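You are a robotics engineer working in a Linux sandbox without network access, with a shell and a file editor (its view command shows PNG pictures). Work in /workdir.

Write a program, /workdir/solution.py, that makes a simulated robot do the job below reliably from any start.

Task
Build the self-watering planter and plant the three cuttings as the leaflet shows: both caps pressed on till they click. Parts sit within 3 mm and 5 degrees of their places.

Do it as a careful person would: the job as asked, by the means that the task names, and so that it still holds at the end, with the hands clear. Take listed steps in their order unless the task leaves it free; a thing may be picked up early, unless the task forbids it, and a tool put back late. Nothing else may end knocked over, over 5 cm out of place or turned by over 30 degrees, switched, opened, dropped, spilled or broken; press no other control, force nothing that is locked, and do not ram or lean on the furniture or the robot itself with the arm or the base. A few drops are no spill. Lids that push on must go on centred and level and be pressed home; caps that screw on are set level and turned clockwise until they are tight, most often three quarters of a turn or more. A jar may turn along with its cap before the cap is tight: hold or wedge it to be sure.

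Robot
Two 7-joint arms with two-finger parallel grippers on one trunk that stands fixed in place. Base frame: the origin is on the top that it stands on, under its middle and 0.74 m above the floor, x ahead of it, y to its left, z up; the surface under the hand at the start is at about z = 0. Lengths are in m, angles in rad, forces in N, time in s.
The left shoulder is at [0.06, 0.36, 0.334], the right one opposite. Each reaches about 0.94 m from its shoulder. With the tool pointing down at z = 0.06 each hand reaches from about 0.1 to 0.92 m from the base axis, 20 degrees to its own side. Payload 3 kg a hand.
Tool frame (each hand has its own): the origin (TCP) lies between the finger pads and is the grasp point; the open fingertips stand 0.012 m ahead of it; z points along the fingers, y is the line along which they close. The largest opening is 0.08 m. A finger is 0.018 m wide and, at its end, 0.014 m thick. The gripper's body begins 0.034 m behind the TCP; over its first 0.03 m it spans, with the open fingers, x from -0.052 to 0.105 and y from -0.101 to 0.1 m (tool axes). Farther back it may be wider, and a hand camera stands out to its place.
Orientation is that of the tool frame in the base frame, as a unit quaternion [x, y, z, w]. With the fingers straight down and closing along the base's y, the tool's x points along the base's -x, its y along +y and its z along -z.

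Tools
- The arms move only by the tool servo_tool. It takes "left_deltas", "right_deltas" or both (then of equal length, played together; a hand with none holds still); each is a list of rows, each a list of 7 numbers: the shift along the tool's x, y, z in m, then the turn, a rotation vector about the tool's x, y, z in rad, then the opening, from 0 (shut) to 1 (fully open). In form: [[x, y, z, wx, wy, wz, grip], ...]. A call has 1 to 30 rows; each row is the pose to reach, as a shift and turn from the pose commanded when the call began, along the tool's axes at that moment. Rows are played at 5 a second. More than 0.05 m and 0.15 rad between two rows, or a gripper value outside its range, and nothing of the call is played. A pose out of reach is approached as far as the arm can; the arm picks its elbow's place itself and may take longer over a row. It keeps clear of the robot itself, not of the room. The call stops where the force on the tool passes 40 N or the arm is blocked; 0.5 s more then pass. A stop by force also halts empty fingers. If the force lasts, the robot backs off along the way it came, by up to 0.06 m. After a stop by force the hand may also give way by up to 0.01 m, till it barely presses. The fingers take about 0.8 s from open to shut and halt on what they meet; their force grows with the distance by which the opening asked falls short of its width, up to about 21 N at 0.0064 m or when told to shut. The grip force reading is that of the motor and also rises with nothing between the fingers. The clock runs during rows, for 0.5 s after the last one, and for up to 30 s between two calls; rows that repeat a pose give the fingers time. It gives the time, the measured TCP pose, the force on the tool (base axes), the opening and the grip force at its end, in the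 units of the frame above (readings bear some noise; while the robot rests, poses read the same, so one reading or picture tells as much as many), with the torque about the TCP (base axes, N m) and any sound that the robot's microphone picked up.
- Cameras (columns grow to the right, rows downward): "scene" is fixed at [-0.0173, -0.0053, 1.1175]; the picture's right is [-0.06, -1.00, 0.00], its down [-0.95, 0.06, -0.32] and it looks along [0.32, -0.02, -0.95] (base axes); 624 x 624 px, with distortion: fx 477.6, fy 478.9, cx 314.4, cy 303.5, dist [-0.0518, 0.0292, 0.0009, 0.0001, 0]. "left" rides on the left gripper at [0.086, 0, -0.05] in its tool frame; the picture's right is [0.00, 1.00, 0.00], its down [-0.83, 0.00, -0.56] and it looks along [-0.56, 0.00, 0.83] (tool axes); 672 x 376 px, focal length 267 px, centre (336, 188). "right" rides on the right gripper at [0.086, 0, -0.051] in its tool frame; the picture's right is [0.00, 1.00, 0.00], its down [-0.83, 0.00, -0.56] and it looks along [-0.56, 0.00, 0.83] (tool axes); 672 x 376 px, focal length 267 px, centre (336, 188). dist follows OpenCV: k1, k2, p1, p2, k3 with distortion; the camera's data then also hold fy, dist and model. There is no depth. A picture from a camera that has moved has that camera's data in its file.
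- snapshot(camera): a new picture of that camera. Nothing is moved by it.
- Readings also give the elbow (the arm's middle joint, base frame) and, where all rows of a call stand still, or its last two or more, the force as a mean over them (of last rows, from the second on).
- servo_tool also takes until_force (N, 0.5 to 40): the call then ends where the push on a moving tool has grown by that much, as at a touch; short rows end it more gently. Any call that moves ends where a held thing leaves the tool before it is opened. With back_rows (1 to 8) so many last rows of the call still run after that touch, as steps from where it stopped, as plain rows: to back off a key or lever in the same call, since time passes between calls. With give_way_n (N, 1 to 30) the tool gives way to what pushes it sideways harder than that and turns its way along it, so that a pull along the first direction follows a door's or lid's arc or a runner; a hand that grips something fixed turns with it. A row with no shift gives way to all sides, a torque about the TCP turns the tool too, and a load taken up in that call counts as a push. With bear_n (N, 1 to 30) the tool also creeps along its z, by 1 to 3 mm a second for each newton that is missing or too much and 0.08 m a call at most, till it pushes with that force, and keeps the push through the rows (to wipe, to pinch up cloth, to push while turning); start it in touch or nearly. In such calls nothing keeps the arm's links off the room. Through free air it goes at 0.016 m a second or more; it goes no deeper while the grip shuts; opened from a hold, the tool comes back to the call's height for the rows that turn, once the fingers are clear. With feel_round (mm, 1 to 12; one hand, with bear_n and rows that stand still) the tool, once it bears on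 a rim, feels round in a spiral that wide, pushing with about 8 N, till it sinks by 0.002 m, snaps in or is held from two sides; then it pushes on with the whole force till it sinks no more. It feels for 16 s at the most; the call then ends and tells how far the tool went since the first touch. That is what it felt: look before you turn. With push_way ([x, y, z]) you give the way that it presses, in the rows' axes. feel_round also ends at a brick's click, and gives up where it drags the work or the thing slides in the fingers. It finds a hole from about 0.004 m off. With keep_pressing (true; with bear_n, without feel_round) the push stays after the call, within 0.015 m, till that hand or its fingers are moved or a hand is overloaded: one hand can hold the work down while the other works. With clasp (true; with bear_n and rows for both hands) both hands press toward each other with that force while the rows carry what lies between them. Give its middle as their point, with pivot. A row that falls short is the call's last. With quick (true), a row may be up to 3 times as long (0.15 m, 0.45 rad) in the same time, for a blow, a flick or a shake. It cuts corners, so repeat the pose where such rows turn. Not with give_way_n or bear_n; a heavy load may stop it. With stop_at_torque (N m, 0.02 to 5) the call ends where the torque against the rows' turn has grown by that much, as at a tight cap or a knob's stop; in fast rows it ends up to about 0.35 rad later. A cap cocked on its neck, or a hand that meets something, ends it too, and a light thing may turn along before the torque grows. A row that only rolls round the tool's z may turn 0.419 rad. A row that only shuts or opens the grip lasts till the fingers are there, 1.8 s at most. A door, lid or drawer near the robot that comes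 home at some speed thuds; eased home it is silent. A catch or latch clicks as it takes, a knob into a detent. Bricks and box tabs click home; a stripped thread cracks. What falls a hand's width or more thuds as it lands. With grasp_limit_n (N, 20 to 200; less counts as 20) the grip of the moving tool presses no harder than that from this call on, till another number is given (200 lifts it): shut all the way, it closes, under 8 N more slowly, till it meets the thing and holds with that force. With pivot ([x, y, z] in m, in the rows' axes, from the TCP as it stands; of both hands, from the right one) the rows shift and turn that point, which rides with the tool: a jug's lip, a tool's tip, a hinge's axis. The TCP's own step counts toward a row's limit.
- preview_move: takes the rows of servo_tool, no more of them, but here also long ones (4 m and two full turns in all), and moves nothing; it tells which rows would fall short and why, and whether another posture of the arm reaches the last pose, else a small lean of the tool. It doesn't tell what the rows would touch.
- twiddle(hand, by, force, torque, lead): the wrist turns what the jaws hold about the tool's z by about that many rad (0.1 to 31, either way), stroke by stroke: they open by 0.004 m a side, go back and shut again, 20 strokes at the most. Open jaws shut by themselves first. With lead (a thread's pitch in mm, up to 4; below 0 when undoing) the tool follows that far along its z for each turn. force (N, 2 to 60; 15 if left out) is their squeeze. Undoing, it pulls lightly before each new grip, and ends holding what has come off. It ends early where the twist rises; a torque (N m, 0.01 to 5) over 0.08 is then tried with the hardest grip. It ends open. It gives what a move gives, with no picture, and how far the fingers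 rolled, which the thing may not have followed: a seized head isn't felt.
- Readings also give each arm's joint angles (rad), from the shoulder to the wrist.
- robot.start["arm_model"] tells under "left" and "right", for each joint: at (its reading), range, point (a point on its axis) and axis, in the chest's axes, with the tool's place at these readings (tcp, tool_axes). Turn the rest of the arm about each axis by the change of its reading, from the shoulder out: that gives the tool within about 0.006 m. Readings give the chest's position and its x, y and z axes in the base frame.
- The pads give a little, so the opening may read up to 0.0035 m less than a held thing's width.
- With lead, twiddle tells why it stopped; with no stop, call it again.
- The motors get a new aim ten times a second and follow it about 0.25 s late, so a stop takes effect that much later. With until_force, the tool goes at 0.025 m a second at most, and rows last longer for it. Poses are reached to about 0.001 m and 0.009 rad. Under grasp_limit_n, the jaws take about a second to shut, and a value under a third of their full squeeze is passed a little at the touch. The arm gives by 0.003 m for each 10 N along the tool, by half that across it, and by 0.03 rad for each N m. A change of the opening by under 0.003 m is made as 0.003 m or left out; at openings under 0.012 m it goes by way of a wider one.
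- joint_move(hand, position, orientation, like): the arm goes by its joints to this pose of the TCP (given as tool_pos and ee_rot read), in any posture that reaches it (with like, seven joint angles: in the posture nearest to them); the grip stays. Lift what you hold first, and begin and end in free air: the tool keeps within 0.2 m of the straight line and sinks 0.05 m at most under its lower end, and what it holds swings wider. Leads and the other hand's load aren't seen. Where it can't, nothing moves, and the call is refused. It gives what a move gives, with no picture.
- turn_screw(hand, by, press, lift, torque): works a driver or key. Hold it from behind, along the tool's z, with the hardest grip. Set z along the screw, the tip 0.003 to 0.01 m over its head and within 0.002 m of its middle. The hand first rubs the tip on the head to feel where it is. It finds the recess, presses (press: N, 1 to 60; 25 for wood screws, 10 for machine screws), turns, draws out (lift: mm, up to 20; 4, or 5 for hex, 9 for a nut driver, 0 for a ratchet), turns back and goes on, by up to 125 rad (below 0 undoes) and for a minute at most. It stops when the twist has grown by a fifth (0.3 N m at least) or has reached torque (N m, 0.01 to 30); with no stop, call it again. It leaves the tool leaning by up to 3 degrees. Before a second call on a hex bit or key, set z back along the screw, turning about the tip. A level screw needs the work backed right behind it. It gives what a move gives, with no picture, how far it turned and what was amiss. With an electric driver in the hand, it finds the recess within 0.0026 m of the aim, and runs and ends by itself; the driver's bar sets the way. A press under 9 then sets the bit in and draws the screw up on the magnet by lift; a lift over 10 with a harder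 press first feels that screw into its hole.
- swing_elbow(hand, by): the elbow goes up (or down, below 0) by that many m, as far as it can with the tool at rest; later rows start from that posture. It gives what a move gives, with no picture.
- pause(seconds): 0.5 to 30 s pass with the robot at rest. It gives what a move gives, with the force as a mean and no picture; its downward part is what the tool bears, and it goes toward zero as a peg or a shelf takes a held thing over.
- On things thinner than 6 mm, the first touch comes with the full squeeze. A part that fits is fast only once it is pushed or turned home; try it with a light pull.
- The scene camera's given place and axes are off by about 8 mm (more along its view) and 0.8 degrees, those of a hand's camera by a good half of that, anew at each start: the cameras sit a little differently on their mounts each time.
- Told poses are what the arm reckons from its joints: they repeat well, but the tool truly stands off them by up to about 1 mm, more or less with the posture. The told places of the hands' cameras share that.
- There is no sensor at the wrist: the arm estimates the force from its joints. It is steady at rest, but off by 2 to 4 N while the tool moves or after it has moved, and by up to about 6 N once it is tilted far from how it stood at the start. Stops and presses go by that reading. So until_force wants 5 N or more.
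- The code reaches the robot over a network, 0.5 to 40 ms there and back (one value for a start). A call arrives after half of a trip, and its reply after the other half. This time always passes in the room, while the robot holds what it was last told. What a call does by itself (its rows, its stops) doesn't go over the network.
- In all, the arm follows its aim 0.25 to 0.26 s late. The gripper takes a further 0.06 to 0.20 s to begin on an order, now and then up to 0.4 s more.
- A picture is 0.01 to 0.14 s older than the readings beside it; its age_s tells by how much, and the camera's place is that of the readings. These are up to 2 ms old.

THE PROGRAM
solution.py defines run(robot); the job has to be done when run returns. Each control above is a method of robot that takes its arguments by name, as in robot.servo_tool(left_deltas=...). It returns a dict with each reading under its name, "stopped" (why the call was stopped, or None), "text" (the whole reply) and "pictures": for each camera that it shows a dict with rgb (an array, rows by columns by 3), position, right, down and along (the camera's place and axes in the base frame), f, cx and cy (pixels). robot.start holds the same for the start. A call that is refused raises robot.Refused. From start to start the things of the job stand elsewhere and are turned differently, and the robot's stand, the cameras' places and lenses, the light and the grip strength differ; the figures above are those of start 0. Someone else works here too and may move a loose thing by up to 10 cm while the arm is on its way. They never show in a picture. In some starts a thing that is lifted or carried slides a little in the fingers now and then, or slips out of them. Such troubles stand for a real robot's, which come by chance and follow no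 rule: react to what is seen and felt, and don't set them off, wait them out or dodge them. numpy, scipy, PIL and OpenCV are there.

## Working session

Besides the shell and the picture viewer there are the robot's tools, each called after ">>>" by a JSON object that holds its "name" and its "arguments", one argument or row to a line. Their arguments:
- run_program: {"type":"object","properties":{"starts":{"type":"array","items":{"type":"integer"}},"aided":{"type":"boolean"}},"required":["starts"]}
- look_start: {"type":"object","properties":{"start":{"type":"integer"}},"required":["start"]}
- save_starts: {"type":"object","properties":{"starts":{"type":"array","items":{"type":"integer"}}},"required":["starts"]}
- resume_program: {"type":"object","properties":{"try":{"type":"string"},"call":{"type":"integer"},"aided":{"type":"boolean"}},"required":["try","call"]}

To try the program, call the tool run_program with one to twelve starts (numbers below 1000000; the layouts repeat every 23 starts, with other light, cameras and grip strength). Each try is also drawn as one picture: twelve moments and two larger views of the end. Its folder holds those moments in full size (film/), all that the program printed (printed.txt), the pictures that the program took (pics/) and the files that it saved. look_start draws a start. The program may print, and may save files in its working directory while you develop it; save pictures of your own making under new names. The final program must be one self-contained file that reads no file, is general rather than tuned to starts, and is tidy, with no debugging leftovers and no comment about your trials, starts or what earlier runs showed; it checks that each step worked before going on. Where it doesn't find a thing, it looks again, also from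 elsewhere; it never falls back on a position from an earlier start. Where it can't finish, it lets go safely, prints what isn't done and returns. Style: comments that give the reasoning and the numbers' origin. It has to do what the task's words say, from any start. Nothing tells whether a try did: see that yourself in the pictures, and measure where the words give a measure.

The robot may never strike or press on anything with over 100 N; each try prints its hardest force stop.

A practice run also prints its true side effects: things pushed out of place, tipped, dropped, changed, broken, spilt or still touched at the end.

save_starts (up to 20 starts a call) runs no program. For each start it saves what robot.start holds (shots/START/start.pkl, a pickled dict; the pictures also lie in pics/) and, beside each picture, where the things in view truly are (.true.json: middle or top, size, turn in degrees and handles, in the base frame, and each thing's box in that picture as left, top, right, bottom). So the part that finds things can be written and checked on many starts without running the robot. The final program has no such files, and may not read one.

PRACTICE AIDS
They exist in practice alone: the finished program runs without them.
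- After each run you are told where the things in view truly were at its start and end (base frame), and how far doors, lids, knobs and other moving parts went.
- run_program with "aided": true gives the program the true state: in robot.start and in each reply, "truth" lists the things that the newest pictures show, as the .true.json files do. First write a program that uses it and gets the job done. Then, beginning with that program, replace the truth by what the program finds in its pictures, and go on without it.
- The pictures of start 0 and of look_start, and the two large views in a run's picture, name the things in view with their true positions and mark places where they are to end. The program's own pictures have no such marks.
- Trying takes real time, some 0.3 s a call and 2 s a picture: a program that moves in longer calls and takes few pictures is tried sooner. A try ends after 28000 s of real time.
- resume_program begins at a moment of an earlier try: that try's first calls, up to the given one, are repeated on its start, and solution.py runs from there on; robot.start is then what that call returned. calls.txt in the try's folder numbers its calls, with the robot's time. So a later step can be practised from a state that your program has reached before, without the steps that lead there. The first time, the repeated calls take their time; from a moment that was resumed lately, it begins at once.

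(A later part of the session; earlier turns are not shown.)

>>> {"name": "run_program", "arguments": {
  "starts": [255,256,257,258,259,260,261,262]
}}

```text
start 255: the program ran to its end; ended at 8501 s after 4767 calls; force stops 0; side effects: none; picture: runs/046_start255/film.png
truly, at the start (base frame, m): planter deck middle [0.4, 0.496, 0.018], turned 0.0 degrees; wick middle [0.132, -0.057, 0.018], turned -101.0 degrees; inner pot middle [0.414, 0.262, 0.02], turned 30.0 degrees; pothos cutting middle [0.128, 0.163, 0.06], turned -4.0 degrees; wick middle [0.539, -0.087, 0.018], turned 0.0 degrees; inner pot middle [0.422, 0.38, 0.02], turned -178.0 degrees; pothos cutting middle [0.321, -0.146, 0.065], turned -5.0 degrees; wick middle [0.07, -0.228, 0.018], turned 77.0 degrees; inner pot middle [0.489, 0.081, 0.02], turned -166.0 degrees; pothos cutting middle [0.534, -0.259, 0.06], turned 145.0 degrees; gauge tube middle [0.098, 0.042, 0.048], turned 172.0 degrees; gauge float middle [0.235, -0.19, 0.058], turned -90.0 degrees; cane arch middle [0.415, -0.082, 0.092], turned -90.0 degrees; cane arch middle [0.415, -0.207, 0.092], turned -90.0 degrees; filler cap middle [0.339, 0.637, 0.01], turned -70.0 degrees; leaflet middle [0.652, 0.174, 0.133], turned -88.0 degrees
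truly, at the end (base frame, m): planter deck middle [0.296, 0.199, 0.071], turned -90.0 degrees; inner pot middle [0.287, 0.314, 0.06], turned 46.0 degrees; pothos cutting middle [0.288, 0.313, 0.104], turned -91.0 degrees; inner pot middle [0.287, 0.224, 0.06], turned 54.0 degrees; pothos cutting middle [0.286, 0.222, 0.104], turned -90.0 degrees; inner pot middle [0.286, 0.133, 0.06], turned -75.0 degrees; pothos cutting middle [0.286, 0.132, 0.104], turned -91.0 degrees; gauge tube middle [0.267, 0.06, 0.056], turned -13.0 degrees; gauge float middle [0.267, 0.06, 0.065], turned -160.0 degrees; cane arch middle [0.341, 0.164, 0.153], turned -90.0 degrees; cane arch middle [0.342, 0.303, 0.152], turned -90.0 degrees; filler cap middle [0.323, 0.059, 0.077], turned -130.0 degrees; gauge cap middle [0.268, 0.06, 0.115], turned -70.0 degrees
Trouble: no grip is to be had on the cane arch.
Trouble: no grip is to be had on the cane arch.
Trouble: no grip is to be had on the cane arch.
Trouble: no grip is to be had on the cane arch.
Trouble: no grip is to be had on the cane arch.
Trouble: no grip is to be had on the cane arch.
Trouble: no grip is to be had on the cane arch.
Trouble: no grip is to be had on the cane arch.
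Trouble: no grip is to be had on the cane arch.
The planter is built and planted.

start 256: the program ran to its end; ended at 1322 s after 842 calls; force stops 1, the hardest at 41 N; side effects: none; picture: runs/046_start256/film.png
truly, at the start (base frame, m): planter deck middle [0.37, 0.185, 0.018], turned -2.0 degrees; wick middle [0.459, -0.273, 0.018], turned 166.0 degrees; inner pot middle [0.167, 0.059, 0.02], turned -14.0 degrees; pothos cutting middle [0.196, -0.54, 0.06], turned -3.0 degrees; wick middle [0.432, -0.141, 0.018], turned 103.0 degrees; inner pot middle [0.443, -0.043, 0.02], turned 143.0 degrees; pothos cutting middle [0.445, -0.642, 0.06], turned 14.0 degrees; wick middle [0.157, -0.269, 0.018], turned -14.0 degrees; inner pot middle [0.113, -0.129, 0.02], turned -88.0 degrees; pothos cutting middle [0.509, -0.451, 0.06], turned -9.0 degrees; gauge tube middle [0.201, -0.135, 0.048], turned -95.0 degrees; gauge float middle [0.235, -0.49, 0.058], turned -90.0 degrees; cane arch middle [0.415, -0.382, 0.092], turned -90.0 degrees; cane arch middle [0.415, -0.507, 0.092], turned -90.0 degrees; gauge cap middle [0.507, 0.305, 0.015], turned -46.0 degrees; parts board middle [0.33, -0.445, 0.015], turned -90.0 degrees
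truly, at the end (base frame, m): planter deck middle [0.295, -0.101, 0.071], turned -90.0 degrees; inner pot middle [0.288, 0.014, 0.06], turned 158.0 degrees; pothos cutting middle [0.286, -0.077, 0.104], turned -89.0 degrees; inner pot middle [0.286, -0.075, 0.06], turned 69.0 degrees; pothos cutting middle [0.287, -0.169, 0.104], turned -89.0 degrees; inner pot middle [0.287, -0.166, 0.06], turned -135.0 degrees; pothos cutting middle [0.287, 0.013, 0.104], turned -90.0 degrees; gauge tube middle [0.267, -0.241, 0.056], turned 105.0 degrees; gauge float middle [0.268, -0.241, 0.065], turned -82.0 degrees; cane arch middle [0.341, 0.004, 0.152], turned -90.0 degrees; cane arch middle [0.341, -0.136, 0.152], turned -90.0 degrees; filler cap middle [0.323, -0.241, 0.078], turned -140.0 degrees; gauge cap middle [0.267, -0.241, 0.114], turned -25.0 degrees
The planter is built and planted.

start 257: the program ran to its end; ended at 1324 s after 850 calls; force stops 0; side effects: none; picture: runs/046_start257/film.png
truly, at the start (base frame, m): planter deck middle [0.329, 0.459, 0.018], turned -178.0 degrees; wick middle [0.518, -0.034, 0.018], turned 6.0 degrees; inner pot middle [0.427, 0.172, 0.02], turned -59.0 degrees; pothos cutting middle [0.529, -0.255, 0.06], turned -166.0 degrees; wick middle [0.506, -0.09, 0.018], turned -116.0 degrees; inner pot middle [0.412, 0.322, 0.02], turned -114.0 degrees; pothos cutting middle [0.117, 0.09, 0.06], turned 156.0 degrees; wick middle [0.112, -0.235, 0.018], turned 138.0 degrees; inner pot middle [0.441, -0.002, 0.02], turned 10.0 degrees; pothos cutting middle [0.48, -0.334, 0.06], turned 173.0 degrees; gauge tube middle [0.119, -0.109, 0.048], turned -178.0 degrees; gauge float middle [0.235, -0.29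, 0.058], turned -90.0 degrees; cane arch middle [0.415, -0.182, 0.092], turned -90.0 degrees; cane arch middle [0.415, -0.307, 0.092], turned -90.0 degrees; filler cap middle [0.096, 0.238, 0.01], turned 150.0 degrees; gauge cap middle [0.358, 0.584, 0.015], turned 128.0 degrees
truly, at the end (base frame, m): planter deck middle [0.295, 0.101, 0.071], turned -90.0 degrees; inner pot middle [0.288, 0.216, 0.06], turned -94.0 degrees; pothos cutting middle [0.287, 0.125, 0.104], turned -90.0 degrees; inner pot middle [0.288, 0.036, 0.06], turned -171.0 degrees; pothos cutting middle [0.286, 0.215, 0.104], turned -90.0 degrees; inner pot middle [0.288, 0.126, 0.06], turned 86.0 degrees; pothos cutting middle [0.286, 0.035, 0.104], turned -90.0 degrees; gauge tube middle [0.267, -0.04, 0.056], turned 172.0 degrees; gauge float middle [0.267, -0.039, 0.065], turned -78.0 degrees; cane arch middle [0.342, 0.205, 0.152], turned -90.0 degrees; cane arch middle [0.341, 0.066, 0.152], turned -90.0 degrees; filler cap middle [0.323, -0.039, 0.077], turned -126.0 degrees; gauge cap middle [0.267, -0.04, 0.114], turned 11.0 degrees
Trouble: a part slipped out of the left hand.
The planter is built and planted.

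start 258: the program ran to its end; ended at 1617 s after 1028 calls; force stops 0; side effects: none; picture: runs/046_start258/film.png
truly, at the start (base frame, m): planter deck middle [0.395, 0.382, 0.018], turned -1.0 degrees; wick middle [0.395, 0.017, 0.018], turned 106.0 degrees; pothos cutting middle [0.497, -0.102, 0.06], turned -60.0 degrees; wick middle [0.181, 0.147, 0.018], turned -123.0 degrees; inner pot middle [0.115, 0.176, 0.02], turned -54.0 degrees; pothos cutting middle [0.358, -0.42, 0.06], turned -168.0 degrees; wick middle [0.094, -0.215, 0.018], turned -93.0 degrees; inner pot middle [0.486, -0.004, 0.02], turned 147.0 degrees; pothos cutting middle [0.526, -0.319, 0.06], turned -129.0 degrees; gauge tube middle [0.275, -0.382, 0.048], turned -100.0 degrees; gauge float middle [0.235, -0.29, 0.058], turned -90.0 degrees; cane arch middle [0.415, -0.182, 0.092], turned -90.0 degrees; cane arch middle [0.415, -0.307, 0.092], turned -90.0 degrees; filler cap middle [0.489, 0.53, 0.01], turned -30.0 degrees; gauge cap middle [0.435, 0.175, 0.015], turned -147.0 degrees; leaflet middle [0.663, 0.049, 0.133], turned -90.0 degrees
truly, at the end (base frame, m): planter deck middle [0.295, 0.101, 0.071], turned -90.0 degrees; wick middle [0.287, 0.125, 0.026], turned -37.0 degrees; inner pot middle [0.287, 0.126, 0.06], turned -16.0 degrees; pothos cutting middle [0.285, 0.215, 0.104], turned -90.0 degrees; wick middle [0.287, 0.214, 0.026], turned 126.0 degrees; inner pot middle [0.287, 0.216, 0.06], turned -37.0 degrees; pothos cutting middle [0.287, 0.035, 0.104], turned -90.0 degrees; inner pot middle [0.288, 0.035, 0.06], turned -104.0 degrees; pothos cutting middle [0.286, 0.124, 0.104], turned -90.0 degrees; gauge tube middle [0.268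, -0.04, 0.056], turned -86.0 degrees; cane arch middle [0.341, 0.206, 0.152], turned -90.0 degrees; cane arch middle [0.341, 0.066, 0.152], turned -90.0 degrees; filler cap middle [0.324, -0.039, 0.078], turned -28.0 degrees; gauge cap middle [0.268, -0.04, 0.115], turned -84.0 degrees
Trouble: a part slipped out of the right hand.
Trouble: a part slipped out of the right hand.
The planter is built and planted.

start 259: the program ran to its end; ended at 1396 s after 898 calls; force stops 0; side effects: none; picture: runs/046_start259/film.png
truly, at the start (base frame, m): planter deck middle [0.322, 0.405, 0.018], turned -1.0 degrees; wick middle [0.462, -0.002, 0.018], turned -134.0 degrees; inner pot middle [0.167, 0.227, 0.02], turned 21.0 degrees; pothos cutting middle [0.171, 0.056, 0.06], turned 156.0 degrees; wick middle [0.127, -0.231, 0.018], turned -134.0 degrees; inner pot middle [0.435, 0.065, 0.02], turned 71.0 degrees; pothos cutting middle [0.18, -0.081, 0.06], turned -84.0 degrees; wick middle [0.227, -0.393, 0.018], turned 75.0 degrees; inner pot middle [0.419, 0.208, 0.02], turned 44.0 degrees; pothos cutting middle [0.548, -0.355, 0.06], turned 30.0 degrees; gauge tube middle [0.173, -0.411, 0.048], turned 65.0 degrees; gauge float middle [0.235, -0.29, 0.058], turned -90.0 degrees; cane arch middle [0.415, -0.183, 0.092], turned -90.0 degrees; cane arch middle [0.415, -0.308, 0.092], turned -90.0 degrees; filler cap middle [0.202, 0.548, 0.01], turned 28.0 degrees; gauge cap middle [0.325, 0.618, 0.015], turned -125.0 degrees
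truly, at the end (base frame, m): planter deck middle [0.293, 0.099, 0.071], turned -91.0 degrees; inner pot middle [0.284, 0.034, 0.06], turned -5.0 degrees; pothos cutting middle [0.286, 0.212, 0.104], turned -91.0 degrees; inner pot middle [0.285, 0.125, 0.06], turned -157.0 degrees; pothos cutting middle [0.286, 0.124, 0.104], turned -90.0 degrees; inner pot middle [0.286, 0.214, 0.06], turned 2.0 degrees; pothos cutting middle [0.284, 0.033, 0.104], turned -90.0 degrees; gauge tube middle [0.264, -0.04, 0.056], turned 19.0 degrees; gauge float middle [0.265, -0.04, 0.065], turned 83.0 degrees; cane arch middle [0.34, 0.204, 0.152], turned -91.0 degrees; cane arch middle [0.339, 0.064, 0.152], turned -91.0 degrees; filler cap middle [0.32, -0.041, 0.077], turned -118.0 degrees; gauge cap middle [0.264, -0.04, 0.114], turned -67.0 degrees
Trouble: something is not where it was.
The planter is built and planted.

start 260: the program ran to its end; ended at 1353 s after 856 calls; force stops 1, the hardest at 40 N; side effects: none; picture: runs/046_start260/film.png
truly, at the start (base frame, m): planter deck middle [0.379, 0.4, 0.018], turned 4.0 degrees; wick middle [0.167, 0.147, 0.018], turned -63.0 degrees; inner pot middle [0.488, 0.137, 0.02], turned 20.0 degrees; pothos cutting middle [0.318, -0.153, 0.065], turned -22.0 degrees; wick middle [0.145, -0.268, 0.018], turned 121.0 degrees; inner pot middle [0.488, 0.011, 0.02], turned -14.0 degrees; pothos cutting middle [0.096, -0.147, 0.06], turned -3.0 degrees; wick middle [0.103, -0.094, 0.018], turned 95.0 degrees; inner pot middle [0.408, -0.015, 0.02], turned 176.0 degrees; pothos cutting middle [0.248, -0.376, 0.06], turned 114.0 degrees; gauge tube middle [0.504, -0.219, 0.048], turned 123.0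 degrees; gauge float middle [0.227, -0.279, 0.058], turned -92.0 degrees; cane arch middle [0.411, -0.178, 0.092], turned -92.0 degrees; cane arch middle [0.407, -0.303, 0.092], turned -92.0 degrees; filler cap middle [0.147, 0.1, 0.01], turned -101.0 degrees; gauge cap middle [0.421, 0.561, 0.015], turned -108.0 degrees
truly, at the end (base frame, m): planter deck middle [0.295, 0.101, 0.071], turned -90.0 degrees; inner pot middle [0.288, 0.215, 0.06], turned 44.0 degrees; pothos cutting middle [0.288, 0.124, 0.104], turned -89.0 degrees; inner pot middle [0.288, 0.035, 0.06], turned -26.0 degrees; pothos cutting middle [0.286, 0.033, 0.104], turned -90.0 degrees; inner pot middle [0.288, 0.125, 0.06], turned 94.0 degrees; pothos cutting middle [0.287, 0.214, 0.104], turned -90.0 degrees; gauge tube middle [0.268, -0.04, 0.056], turned 21.0 degrees; gauge float middle [0.268, -0.039, 0.065], turned 31.0 degrees; cane arch middle [0.341, 0.205, 0.152], turned -90.0 degrees; cane arch middle [0.341, 0.066, 0.152], turned -90.0 degrees; filler cap middle [0.323, -0.039, 0.077], turned -44.0 degrees; gauge cap middle [0.268, -0.04, 0.114], turned -17.0 degrees
The planter is built and planted.

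start 261: the program ran to its end; ended at 1685 s after 1024 calls; force stops 0; side effects: none; picture: runs/046_start261/film.png
truly, at the start (base frame, m): planter deck middle [0.471, 0.332, 0.018], turned 177.0 degrees; wick middle [0.147, -0.511, 0.018], turned 115.0 degrees; inner pot middle [0.416, 0.12, 0.02], turned -2.0 degrees; pothos cutting middle [0.504, -0.385, 0.06], turned -121.0 degrees; wick middle [0.178, -0.315, 0.018], turned 18.0 degrees; inner pot middle [0.178, -0.053, 0.02], turned -179.0 degrees; pothos cutting middle [0.321, -0.346, 0.065], turned -5.0 degrees; wick middle [0.472, -0.217, 0.018], turned 141.0 degrees; inner pot middle [0.428, -0.155, 0.02], turned -87.0 degrees; pothos cutting middle [0.276, -0.528, 0.06], turned -169.0 degrees; gauge tube middle [0.086, -0.183, 0.048], turned -6.0 degrees; gauge float middle [0.235, -0.39, 0.058], turned -90.0 degrees; cane arch middle [0.415, -0.282, 0.092], turned -90.0 degrees; cane arch middle [0.415, -0.407, 0.092], turned -90.0 degrees; filler cap middle [0.187, 0.187, 0.01], turned -135.0 degrees; gauge cap middle [0.365, 0.449, 0.015], turned -69.0 degrees
truly, at the end (base frame, m): planter deck middle [0.295, -0.001, 0.071], turned -90.0 degrees; inner pot middle [0.286, 0.115, 0.06], turned -53.0 degrees; pothos cutting middle [0.287, -0.067, 0.104], turned -89.0 degrees; inner pot middle [0.286, 0.025, 0.06], turned -68.0 degrees; pothos cutting middle [0.284, 0.113, 0.104], turned -89.0 degrees; inner pot middle [0.287, -0.065, 0.06], turned -2.0 degrees; pothos cutting middle [0.286, 0.022, 0.104], turned -90.0 degrees; gauge tube middle [0.268, -0.141, 0.056], turned -108.0 degrees; gauge float middle [0.268, -0.14, 0.065], turned -70.0 degrees; cane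 arch middle [0.34, 0.105, 0.152], turned -90.0 degrees; cane arch middle [0.342, -0.035, 0.153], turned 90.0 degrees; filler cap middle [0.323, -0.14, 0.077], turned -33.0 degrees; gauge cap middle [0.268, -0.141, 0.114], turned 0.0 degrees
Trouble: something is not where it was.
Trouble: a part slipped out of the right hand.
The planter is built and planted.

start 262: the program ran to its end; ended at 1616 s after 1019 calls; force stops 1, the hardest at 44 N; side effects: none; picture: runs/046_start262/film.png
truly, at the start (base frame, m): planter deck middle [0.267, 0.208, 0.018], turned 5.0 degrees; wick middle [0.074, -0.091, 0.018], turned -134.0 degrees; inner pot middle [0.429, 0.045, 0.02], turned 109.0 degrees; pothos cutting middle [0.449, -0.445, 0.06], turned 91.0 degrees; wick middle [0.455, -0.544, 0.018], turned 55.0 degrees; inner pot middle [0.434, -0.054, 0.02], turned -18.0 degrees; wick middle [0.101, -0.242, 0.018], turned 147.0 degrees; inner pot middle [0.38, -0.207, 0.02], turned 85.0 degrees; pothos cutting middle [0.323, -0.624, 0.06], turned -57.0 degrees; cane arch middle [0.365, -0.382, 0.092], turned -90.0 degrees; cane arch middle [0.365, -0.507, 0.092], turned -90.0 degrees; filler cap middle [0.201, 0.336, 0.01], turned 166.0 degrees; gauge cap middle [0.282, 0.336, 0.015], turned 128.0 degrees; parts board middle [0.28, -0.445, 0.015], turned -90.0 degrees; leaflet middle [0.599, -0.188, 0.133], turned -89.0 degrees; planter trough middle [0.245, -0.1, 0.03], turned -90.0 degrees
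truly, at the end (base frame, m): planter deck middle [0.245, -0.101, 0.071], turned -90.0 degrees; inner pot middle [0.237, 0.015, 0.06], turned 68.0 degrees; pothos cutting middle [0.236, -0.076, 0.104], turned -91.0 degrees; inner pot middle [0.237, -0.076, 0.06], turned -86.0 degrees; pothos cutting middle [0.236, 0.013, 0.104], turned -90.0 degrees; inner pot middle [0.236, -0.165, 0.06], turned -129.0 degrees; pothos cutting middle [0.235, -0.167, 0.104], turned -89.0 degrees; gauge tube middle [0.217, -0.241, 0.056], turned -39.0 degrees; gauge float middle [0.217, -0.241, 0.065], turned 55.0 degrees; cane arch middle [0.291, 0.004, 0.152], turned -90.0 degrees; cane arch middle [0.29, -0.136, 0.152], turned 90.0 degrees; filler cap middle [0.272, -0.241, 0.077], turned -167.0 degrees; gauge cap middle [0.217, -0.241, 0.114], turned -14.0 degrees
Trouble: something is not where it was.
Trouble: a part slipped out of the left hand.
The planter is built and planted.
```

View /workdir/runs/046_start255/film.png

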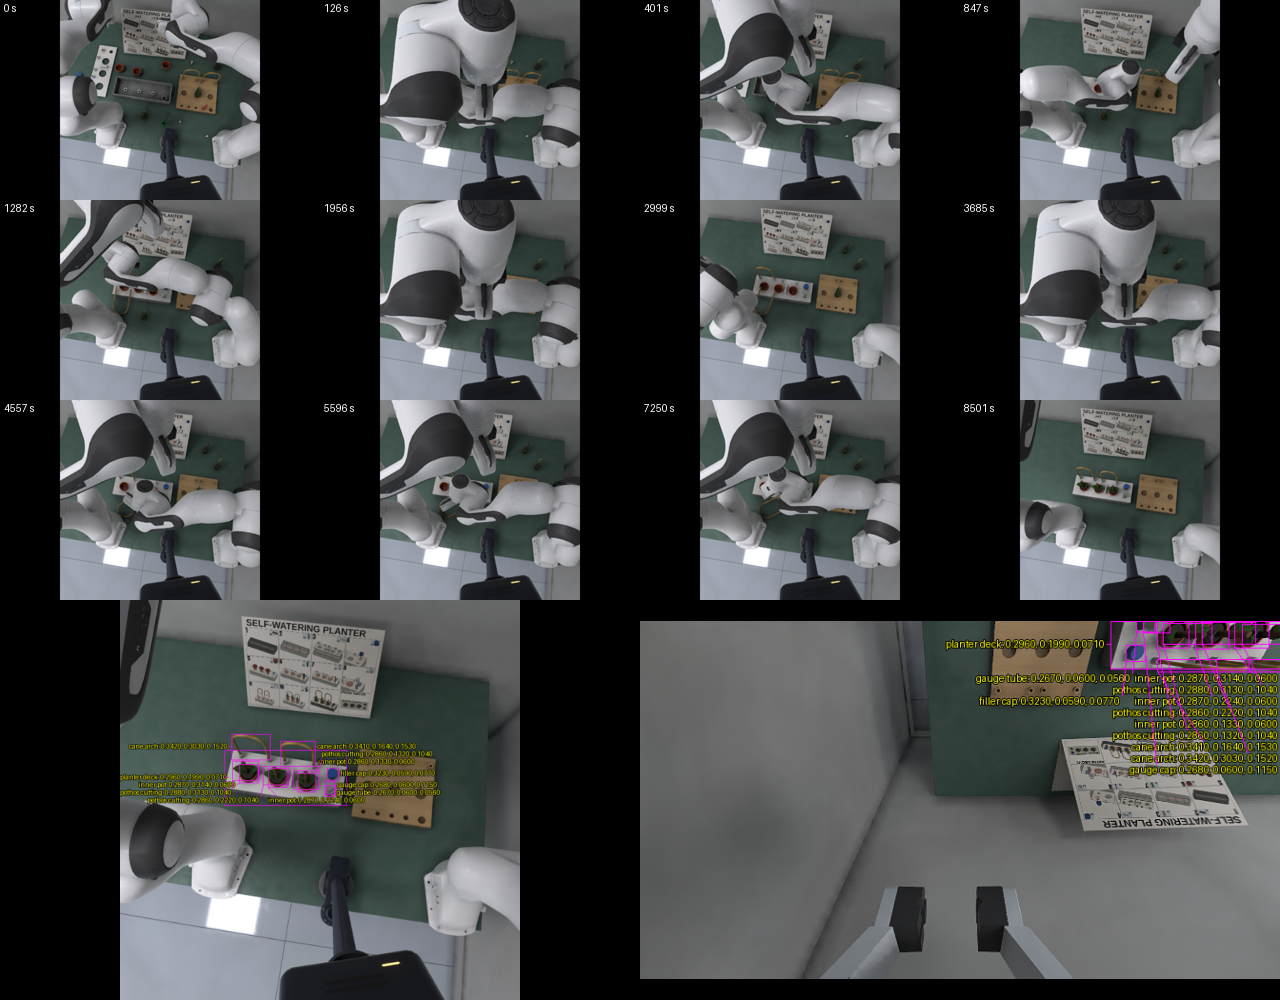

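```bash
cd /workdir; ls runs/046_start255 | head; ls runs/046_start255/pics | wc -l; cat runs/046_start255/printed.txt | head -30; sed -n 1,5p runs/046_start255/calls.txt; cat src/g_crew.py
```

```text
calls.txt
film
film.png
pics
printed.txt
solution.py
1688
Trouble: no grip is to be had on the cane arch.
Trouble: no grip is to be had on the cane arch.
Trouble: no grip is to be had on the cane arch.
Trouble: no grip is to be had on the cane arch.
Trouble: no grip is to be had on the cane arch.
Trouble: no grip is to be had on the cane arch.
Trouble: no grip is to be had on the cane arch.
Trouble: no grip is to be had on the cane arch.
Trouble: no grip is to be had on the cane arch.
The planter is built and planted.
1 1.1 s joint_move
2 2.2 s servo_tool
3 3.1 s joint_move
4 4.3 s servo_tool
5 6.3 s joint_move


# ----------------------------------------------------------------------------- moving and looking

# Large things are looked for first: once on the map, they explain what they hide.
THINGS = [TROUGH, BOARD, DECK, LEAFLET, *[ARCH] * 2, *[POT] * 3, TUBE, FLOAT, FILLER_CAP,
          *[CUTTING] * 3, *[WICK] * 3, GAUGE_CAP]
SAFE_HEIGHT = 0.2       # the hands stay over the tallest part (an arch, 0.18) while one is lost
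# Views of the trough from above and from four sides: the camera's place from the trough's middle,
# and the tool's yaw and pitch in degrees. They are for the left hand; the right one mirrors them.
TROUGH_VIEWS = [(0, 0, 0.32, 0, 34), (-0.1, -0.05, 0.3, 0, 8), (0, -0.13, 0.3, 50, 15),
                (0, 0.13, 0.3, -50, 15), (0.09, 0, 0.33, 0, 50)]


def borne_out(support, colour):
    """Whether a thing is there, by the shares of its edges and its colour that are seen. Shadows
    may take half of the edges away, and glare much of the colour."""
    return support > 0.25 and colour > 0.12 and support + 0.5 * colour > 0.55


class Crew:
    """The two arms at work: they travel, look, and keep the planner's map up to date."""

    def __init__(self, robot):
        self.robot = robot
        self.arms = [Arm(robot, "left"), Arm(robot, "right")]
        self.planner = Planner(self.arms)
        self.random = self.planner.random
        self.planner.things = self.things = [Thing(shape, pose_of(-UP)) for shape in THINGS]
        self.trough = self.things[0]
        for thing in self.things:
            thing.lost, thing.sure = True, False

    def others(self, thing=None):
        """The things, besides this one, that rest in known places."""
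        return [other for other in self.things if not (other is thing or other.held or other.lost)]

    def travel(self, arm, joints, pose=None):
        """Through free air to this posture, in which the tool has this pose."""
        route = RouteSearch(self.planner, arm, joints).best()
        if route is None:
            Dev.noway(self, arm, joints)  # DEV
            raise NoWay(f"the {arm.side} arm finds no free way")
        arm.follow(route)
        if pose is not None: note('  arrived', len(route), (arm.pose - pose)[:3, 3] / MM, gap_between(arm.pose, pose)[1] / DEG)  # DEV
        if pose is not None:
            arm.move(pose)

    def stand_aside(self, arm, joints):
        if np.abs(arm.joints - joints).max() > 0.15:
            self.travel(arm, joints)

    def rise(self, arm, height):
        """Brings the TCP up to this height, as straight as the room allows."""
        pose = moved(arm.aim, (height - arm.aim[2, 3]) * UP)
        joints, reached = arm.solve(pose, arm.joints)
        if height > arm.aim[2, 3] + 0.01 and reached[0] and (arm.slack(joints) > LEAST_SLACK).all():
            aside = self.planner.other(arm).joints
            if self.planner.spare(arm, joints, arm.width, self.planner.room(), aside).min() > 0:
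                with suppress(Trouble):
                    self.travel(arm, joints[0], pose)

    # -- taking pictures

    def look(self, arm):
        """A new view. Things that it shows to be gone from their places are marked as lost. The
        small parts in the planter go where that goes."""
        picture = self.robot.snapshot(camera=arm.side)["pictures"][arm.side]
        arm.note_mount(picture)
        other = self.planner.other(arm)
        balls = np.vstack([self.planner.fixed, np.c_[arm.link_balls(arm.joints)[1][0], Arm.BALLS][:8],
                           np.c_[other.link_balls(other.joints)[1][0], Arm.BALLS]])
        view = View(arm, picture, balls, arm.load)
        for thing in self.others():
            thing.lost = thing.sure and (thing.shape.large or not thing.fitted) and view.misses(thing)
            if thing.lost: note('  MISSED', thing.shape.name, thing.middle / MM, Dev.err(thing))  # DEV
        return view

    def look_from(self, arms, cameras, costs=0.0):
        """The view from the best of these poses that one of the arms gets to, in a list; an empty
        one if none does. The poses have the camera's position and the tool's axes."""
        room, plans = self.planner.room(), []
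        for arm in arms:
            tools = cameras @ pose_of(-arm.mount[:3, 3])
            aside = self.planner.rest(self.planner.other(arm), tools[:1, :3, 3])
            more, joints = self.planner.path_costs(arm, [tools], 0.0, arm.width, room, aside)
            # The arm swings in less exactly than it comes down to a grip, so the hand keeps well off all things.
            more += 150 * (AMPLE_SPARE - hand_to_points(tools, arm.width, room.data))
            if any(thing.lost for thing in self.things):
                more += UNFIT * (hand_to_table(moved(tools, -SAFE_HEIGHT * UP), arm.width) < 0)
            # Short ways are better, and so is a way for which the other arm need not move.
            more += (costs + 0.15 * np.abs(joints - arm.joints).max(1)
                     + min(np.abs(self.planner.other(arm).joints - aside).max(), 1.5))
            plans += [(more[k], arm, aside, joints[k], tools[k]) for k in np.argsort(more)[:2] if more[k] < UNFIT]
        for _, arm, aside, joints, pose in sorted(plans, key=lambda plan: plan[0]):
            note('  view cost', _)  # DEV
            try:
                self.stand_aside(self.planner.other(arm), aside)
                self.travel(arm, joints, pose)
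                return [self.look(arm)]
            except Trouble:
                note('  view failed', __import__('sys').exc_info()[1])  # DEV
                self.planner.tried.append((arm, pose))
        note('  no view', cameras[0, :3, 3] / MM)  # DEV
        return []

    def look_at(self, target, offset, thing=None):
        """A view of the target, where the thing is, from about this far off it (see look_from)."""
        count = 500
        strays = self.random.normal(size=(count, 3)) * np.linspace(0, 0.4, count)[:, None]
        sights = strays * np.linalg.norm(offset) - offset
        # The fingers fill the picture's foot, so the target is kept toward its head.
        yaws, nods = self.random.uniform([-np.pi, -0.4], [np.pi, 0.15], (count, 2)).T
        ahead, aside, up = (unit(sights)[:, None] @ turns_about(2, yaws)[:, :3, :3])[:, 0].T
        pitches = CAMERA_LEAN - np.arctan2(ahead, -up) + nods
        lines = target - np.linspace(0.15, 1, 18)[:, None] * sights[:, None]
        hidden = self.planner.load_gaps(lines, self.planner.room([thing])) < 0.01
        costs = 10 * np.sum(strays ** 2, 1) + (aside / 0.5) ** 4 + 0.5 * pitches ** 2 + 5 * hidden
        cameras = moved(turns_about(2, yaws) @ turns_about(1, pitches + np.pi), target - sights)
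        return self.look_from(self.arms, cameras, costs)

    def look_round(self, target, radius, height, count, thing=None):
        """Views of the target from so many places on a circle over it."""
        offsets = placed(turn(z=self.random.uniform(0, 2 * np.pi)), ring(radius, height * UP, count))
        return [view for offset in offsets for view in self.look_at(target, offset, thing)]

    def sweep(self):
        """Views of the whole table, each time from other places. One takes in about 0.4 x 0.7 m."""
        xs, ys = (np.linspace(low + 0.1, high - 0.1, count) for (low, high), count in zip(self.planner.table.T, (3, 5)))
        return [view for k, y in enumerate(ys) for x in xs[::1 - 2 * (k % 2)]
                for view in self.look_round(np.array([x, y, 0.02]), 0.1, 0.33, 1)]

    # -- the map

    def survey(self):
        """Photographs the table, calibrates the cameras and looks for all things."""
        def rows(arm, ys):
            """The near row looks back to the robot's feet, the far one out to the table's edge."""
            poses = [tool_pose([x, y * np.sign(arm.base[1]), 0.45], 0, pitch * DEG) for k, y in enumerate(ys)
                     for x, pitch in ((0.47, 20), (0.33, 45))[::1 - 2 * (k % 2)]]
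            return [view for pose in poses for view in self.look_from([arm], pose[None])]

        Dev.tag = 'survey'  # DEV
        for arm in self.arms:
            self.rise(arm, 0.4)
        views = []
        for arm in self.arms:
            own = rows(arm, (0.38, 0.12))
            set_gains(arm, own)
            views += own
        # Walls may stand close behind the table, and 0.15 m from its ends.
        self.planner.table = table_edges(views)
        self.planner.fence = self.planner.table + [[-0.35, -0.15], [0.025, 0.15]]
        for arm in self.arms[::-1]:
            outer = abs(self.planner.table[int(arm.base[1] > 0), 1]) - 0.08
            views += rows(arm, [min(outer, 0.64)] * bool(outer > 0.48))
        self.planner.table = table_edges(views)
        note('table', self.planner.table.ravel() / MM)  # DEV

        # Turned end for end, three of the trough's four rings would still fit: 0.76 of its edges.
        for least in (0.85, 0.8, 0.6):
            evidence = Evidence(views, TROUGH.colour, [], self.planner.table, self.planner.table, 0.07)
            for self.trough.pose, _ in list(search(TROUGH, evidence, self.random))[:1]:
                Dev.tag = 'calib'  # DEV
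                close = [view for arm in self.arms for side in np.sign(arm.base[1:2])
                         for x, y, z, yaw, pitch in TROUGH_VIEWS for view in self.look_from([arm], tool_pose(
                             self.trough.pose[:3, 3] + [x, side * y, z], side * yaw * DEG, pitch * DEG)[None])]
                support = calibrate(self.trough, close)
                note('calib', support, [a.camera_error[:3, 3] / MM for a in self.arms], self.trough.pose[:3, 3] / MM)  # DEV
                if support > least:
                    self.trough.lost, self.trough.sure, self.trough.fitted = False, True, True
                    return self.find_lost(views + close, self.planner.table)
            views += self.sweep()
        raise DeadEnd("the trough is not to be found")

    def shift(self, thing, pose):
        """Gives a thing its new pose. All that is fitted in the planter goes along with the trough
        or the deck."""
        change = pose @ inverse(thing.pose)
        for other in self.things:
            if other is thing or (other.fitted and thing.fitted and thing.shape.large):
                other.pose, other.lost, other.sure = change @ other.pose, False, True

    def find_lost(self, views, area):
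        for thing in self.things:
            found = thing.lost and find(thing.shape, views, self.others(thing), self.planner.table, area, self.random)
            if found:
                self.shift(thing, found.pose)
                thing.sure, thing.set_here = found.sure, False
            if found is not False and found is not np.False_: note('find', thing.shape.name, found and (found.middle / MM).round(), found and found.sure, Dev.top(), found and Dev.err(thing))  # DEV

    def inspect(self, thing):
        """Measures a thing anew in close views from all sides. If it is not there, it is lost. The
        views are aimed by its old pose, so where that proves far off, they are taken once more."""
        Dev.tag = 'inspect ' + thing.shape.name  # DEV
        distance = 0.09 + thing.shape.extent
        likely = thing.pose if thing.set_here or thing.fitted else None
        for _ in range(2):
            middle, axis = thing.middle, thing.pose[:3, 2]
            views = self.look_round(middle, 0.75 * distance, distance, 5, thing)
            for side in (-1, 1) if thing.shape in CAPS and abs(axis[2]) < 0.5 else ():      # into its ends
                views += self.look_at(middle, 0.13 * side * axis + 0.11 * UP, thing)
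            area = middle[:2] + np.array([[-1], [1]]) * (thing.shape.extent + 0.03)
            found = find(thing.shape, views, self.others(thing), self.planner.table, area, self.random, likely)
            note('inspect', thing.shape.name, len(views), found and (found.middle / MM).round(), Dev.top(), Dev.err(thing))  # DEV
            thing.lost = not found
            if found:
                self.shift(thing, found.pose)
            if np.linalg.norm(thing.middle - middle) < 0.02 and abs(thing.pose[:3, 2] @ axis) > 0.8:
                break

    def update_map(self):
        """Finds what is lost: round the place where it surely was, or else all over the table.
        Then takes a close look at what has been seen only vaguely."""
        sweeps = 0
        for _ in range(3 * len(self.things)):
            lost = [thing for thing in self.things if thing.lost]
            vague = [thing for thing in self.things if not thing.sure]
            if not lost and not vague:
                return
            if not lost:
                self.inspect(vague[0])
                continue
            for arm in self.arms:
                self.rise(arm, SAFE_HEIGHT + 0.06)
            if lost[0].sure:
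                Dev.tag = 'near ' + lost[0].shape.name  # DEV
                lost[0].sure, spot = False, lost[0].middle * [1, 1, 0] + 0.02 * UP
                area = spot[:2] + np.array([[-1], [1]]) * (lost[0].shape.extent + 0.2)
                self.find_lost(self.look_round(spot, 0.13, 0.3, 4, lost[0]), area)
            elif sweeps < 3:
                Dev.tag = 'sweep'  # DEV
                sweeps += 1
                self.find_lost(self.sweep(), self.planner.table)
            else:
                break
        raise DeadEnd(f"the {(lost + vague)[0].shape.name} is not to be found")

    def measure(self, thing, views, slide):
        """Fits a thing that rests where it is to the views: it may have slid by about slide, and
        turned accordingly. False if they show that it is not there."""
        turn_shows = bool(thing.shape.turns or thing.shape.large or not thing.standing)
        spin = slide / max(thing.shape.extent, 0.02) * turn_shows
        trial, others = Thing(thing.shape, thing.pose), self.others(thing)
        # Its height is known, but the camera's only to about 0.7 mm.
        support, count = align(trial, views, others, [slide, slide, 0.0007, 0, 0, spin], 0.002 + 1.5 * slide)
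        colour = colour_shown(trial, views, others)
        note('  measure', thing.shape.name, support, count, colour, (trial.pose - thing.pose)[:3, 3] / MM, 'err', Dev.err(trial))  # DEV
        if count >= 20 and borne_out(support, colour):
            self.shift(thing, moved(trial.pose, (thing.pose - trial.pose)[2, 3] * UP))
        return count < 20 or borne_out(support, colour)
```

```bash
cd /workdir && ls runs/046_start255/film; cat /tmp/m.py; awk '{print}' runs/046_start255/calls.txt | sed -n '640,900p' | awk '{printf "%s:%s:%s ", $1,$2,substr($4,1,5)} END {print ""}'; grep -v "joint_move$\|servo_tool$\|snapshot$" runs/046_start255/calls.txt | head -40; ls runs/046_start255/pics | head -5
```

```text
00_0s.png
01_126s.png
02_401s.png
03_847s.png
04_1282s.png
05_1956s.png
06_2999s.png
07_3685s.png
08_4557s.png
09_5596s.png
10_7250s.png
11_8501s.png
import sys,glob,json,cv2,numpy as np,os
run=sys.argv[1]; lo,hi=int(sys.argv[2]),int(sys.argv[3]); cols=int(sys.argv[4]); sc=float(sys.argv[5])
fs=[f for f in sorted(glob.glob(f'/workdir/runs/{run}/pics/*.png'),key=lambda f:int(os.path.basename(f).split('_')[0])) if lo<=int(os.path.basename(f).split('_')[0])<=hi and 'scene' not in f]
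ims=[]
for f in fs:
    im=cv2.resize(cv2.imread(f),None,fx=sc,fy=sc,interpolation=cv2.INTER_AREA)
    d=json.load(open(f[:-4]+'.json'))
    cv2.putText(im,os.path.basename(f)[:-4]+' '+str([round(1000*v) for v in d['position']]),(3,12),0,0.4,(0,255,255),1)
    ims.append(im)
while len(ims)%cols: ims.append(ims[0]*0)
cv2.imwrite('/tmp/a.png',np.vstack([np.hstack(ims[i:i+cols]) for i in range(0,len(ims),cols)]))
print(len(fs))
640:1014.6:servo 641:1014.6:snaps 642:1015.9:servo 643:1016.8:servo 644:1018.5:servo 645:1021.0:servo 646:1038.1:servo 647:1040.7:servo 648:1042.6:servo 649:1044.1:servo 650:1044.2:snaps 651:1045.9:servo 652:1047.9:joint 653:1049.0:servo 654:1049.0:snaps 655:1051.2:joint 656:1052.3:servo 657:1052.3:snaps 658:1054.5:joint 659:1056.2:joint 660:1057.3:servo 661:1057.3:snaps 662:1059.9:joint 663:1061.8:joint 664:1063.6:joint 665:1065.5:joint 666:1067.4:joint 667:1068.5:servo 668:1068.6:snaps 669:1070.6:joint 670:1071.8:servo 671:1071.8:snaps 672:1075.1:joint 673:1076.8:joint 674:1078.6:joint 675:1097.9:joint 676:1099.7:joint 677:1101.2:joint 678:1102.6:joint 679:1104.7:joint 680:1106.7:joint 681:1107.8:servo 682:1107.8:snaps 683:1110.3:joint 684:1112.1:joint 685:1113.5:joint 686:1114.8:joint 687:1116.7:joint 688:1118.5:joint 689:1119.6:servo 690:1119.6:snaps 691:1122.2:joint 692:1123.7:joint 693:1125.6:servo 694:1125.6:snaps 695:1127.6:joint 696:1128.6:joint 697:1129.8:servo 698:1129.8:snaps 699:1132.1:joint 700:1133.8:joint 701:1134.9:servo 702:1134.9:snaps 703:1136.8:joint 704:1138.2:joint 705:1139.3:servo 706:1139.3:snaps 707:1141.8:joint 708:1143.6:joint 709:1145.4:joint 710:1147.2:joint 711:1148.4:servo 712:1148.4:snaps 713:1150.5:joint 714:1152.0:joint 715:1153.1:servo 716:1153.1:snaps 717:1155.6:joint 718:1156.7:servo 719:1156.7:snaps 720:1158.5:joint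 721:1159.9:joint 722:1161.0:servo 723:1161.1:snaps 724:1163.8:joint 725:1165.2:joint 726:1167.1:servo 727:1167.1:snaps 728:1169.2:joint 729:1171.0:joint 730:1172.1:servo 731:1172.1:snaps 732:1174.0:joint 733:1175.1:servo 734:1175.1:snaps 735:1177.3:joint 736:1178.4:servo 737:1178.4:snaps 738:1180.2:joint 739:1182.4:joint 740:1184.2:servo 741:1184.3:snaps 742:1189.5:joint 743:1191.2:joint 744:1192.9:joint 745:1194.6:joint 746:1195.8:servo 747:1195.8:snaps 748:1197.9:joint 749:1199.6:joint 750:1200.8:servo 751:1200.8:snaps 752:1203.1:joint 753:1204.9:joint 754:1206.8:joint 755:1208.6:joint 756:1209.7:servo 757:1209.8:snaps 758:1211.6:joint 759:1212.7:servo 760:1212.7:snaps 761:1215.4:joint 762:1216.5:joint 763:1217.6:servo 764:1217.6:snaps 765:1235.4:joint 766:1237.6:joint 767:1240.1:servo 768:1241.8:joint 769:1243.5:joint 770:1244.6:servo 771:1244.6:snaps 772:1246.0:servo 773:1246.0:snaps 774:1247.4:servo 775:1250.3:servo 776:1250.3:snaps 777:1252.8:servo 778:1254.6:servo 779:1254.6:snaps 780:1256.2:servo 781:1258.3:joint 782:1260.3:joint 783:1261.5:servo 784:1263.0:servo 785:1263.0:snaps 786:1264.3:servo 787:1265.2:servo 788:1265.2:snaps 789:1266.5:servo 790:1267.4:servo 791:1269.1:servo 792:1272.8:servo 793:1274.9:servo 794:1277.1:servo 795:1278.6:servo 796:1278.6:snaps 797:1280.0:servo 798:1282.3:servo 799:1284.7:servo 800:1286.4:servo 801:1287.7:servo 802:1289.8:servo 803:1292.4:servo 804:1294.1:servo 805:1294.1:snaps 806:1295.9:servo 807:1327.9:joint 808:1330.0:servo 809:1331.6:joint 810:1333.2:joint 811:1334.8:joint 812:1335.9:joint 813:1337.0:servo 814:1337.0:snaps 815:1338.8:servo 816:1342.2:servo 817:1347.9:servo 818:1349.5:servo 819:1351.0:servo 820:1352.7:joint 821:1354.1:joint 822:1355.5:joint 823:1356.6:servo 824:1356.7:snaps 825:1358.6:joint 826:1359.8:servo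 827:1359.8:snaps 828:1362.1:joint 829:1363.8:joint 830:1365.4:joint 831:1366.3:joint 832:1367.4:servo 833:1367.4:snaps 834:1370.1:joint 835:1371.7:joint 836:1373.3:joint 837:1374.5:servo 838:1374.5:snaps 839:1376.8:joint 840:1378.5:joint 841:1380.1:joint 842:1382.1:joint 843:1384.0:joint 844:1385.1:servo 845:1385.1:snaps 846:1417.4:joint 847:1419.5:joint 848:1421.4:servo 849:1423.2:joint 850:1424.8:joint 851:1426.5:joint 852:1428.2:joint 853:1429.3:joint 854:1430.5:servo 855:1430.5:snaps 856:1432.3:servo 857:1435.6:servo 858:1437.0:servo 859:1438.5:servo 860:1440.4:joint 861:1441.4:joint 862:1443.0:joint 863:1444.7:joint 864:1445.8:servo 865:1445.8:snaps 866:1448.5:joint 867:1450.5:joint 868:1451.6:servo 869:1451.7:snaps 870:1453.1:joint 871:1454.9:joint 872:1456.7:joint 873:1457.9:joint 874:1459.5:joint 875:1461.6:joint 876:1463.5:joint 877:1464.7:servo 878:1464.7:snaps 879:1466.6:joint 880:1468.3:joint 881:1470.0:joint 882:1471.4:joint 883:1472.6:servo 884:1472.6:snaps 885:1475.0:joint 886:1476.1:servo 887:1476.1:snaps 888:1479.2:joint 889:1480.1:joint 890:1481.2:servo 891:1481.2:snaps 892:1483.2:joint 893:1484.4:servo 894:1484.4:snaps 895:1486.4:joint 896:1488.1:joint 897:1490.3:joint 898:1491.5:joint 899:1492.7:servo 900:1492.7:snaps 
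000_left.json
000_left.png
000_right.json
000_right.png
000_scene.json
```

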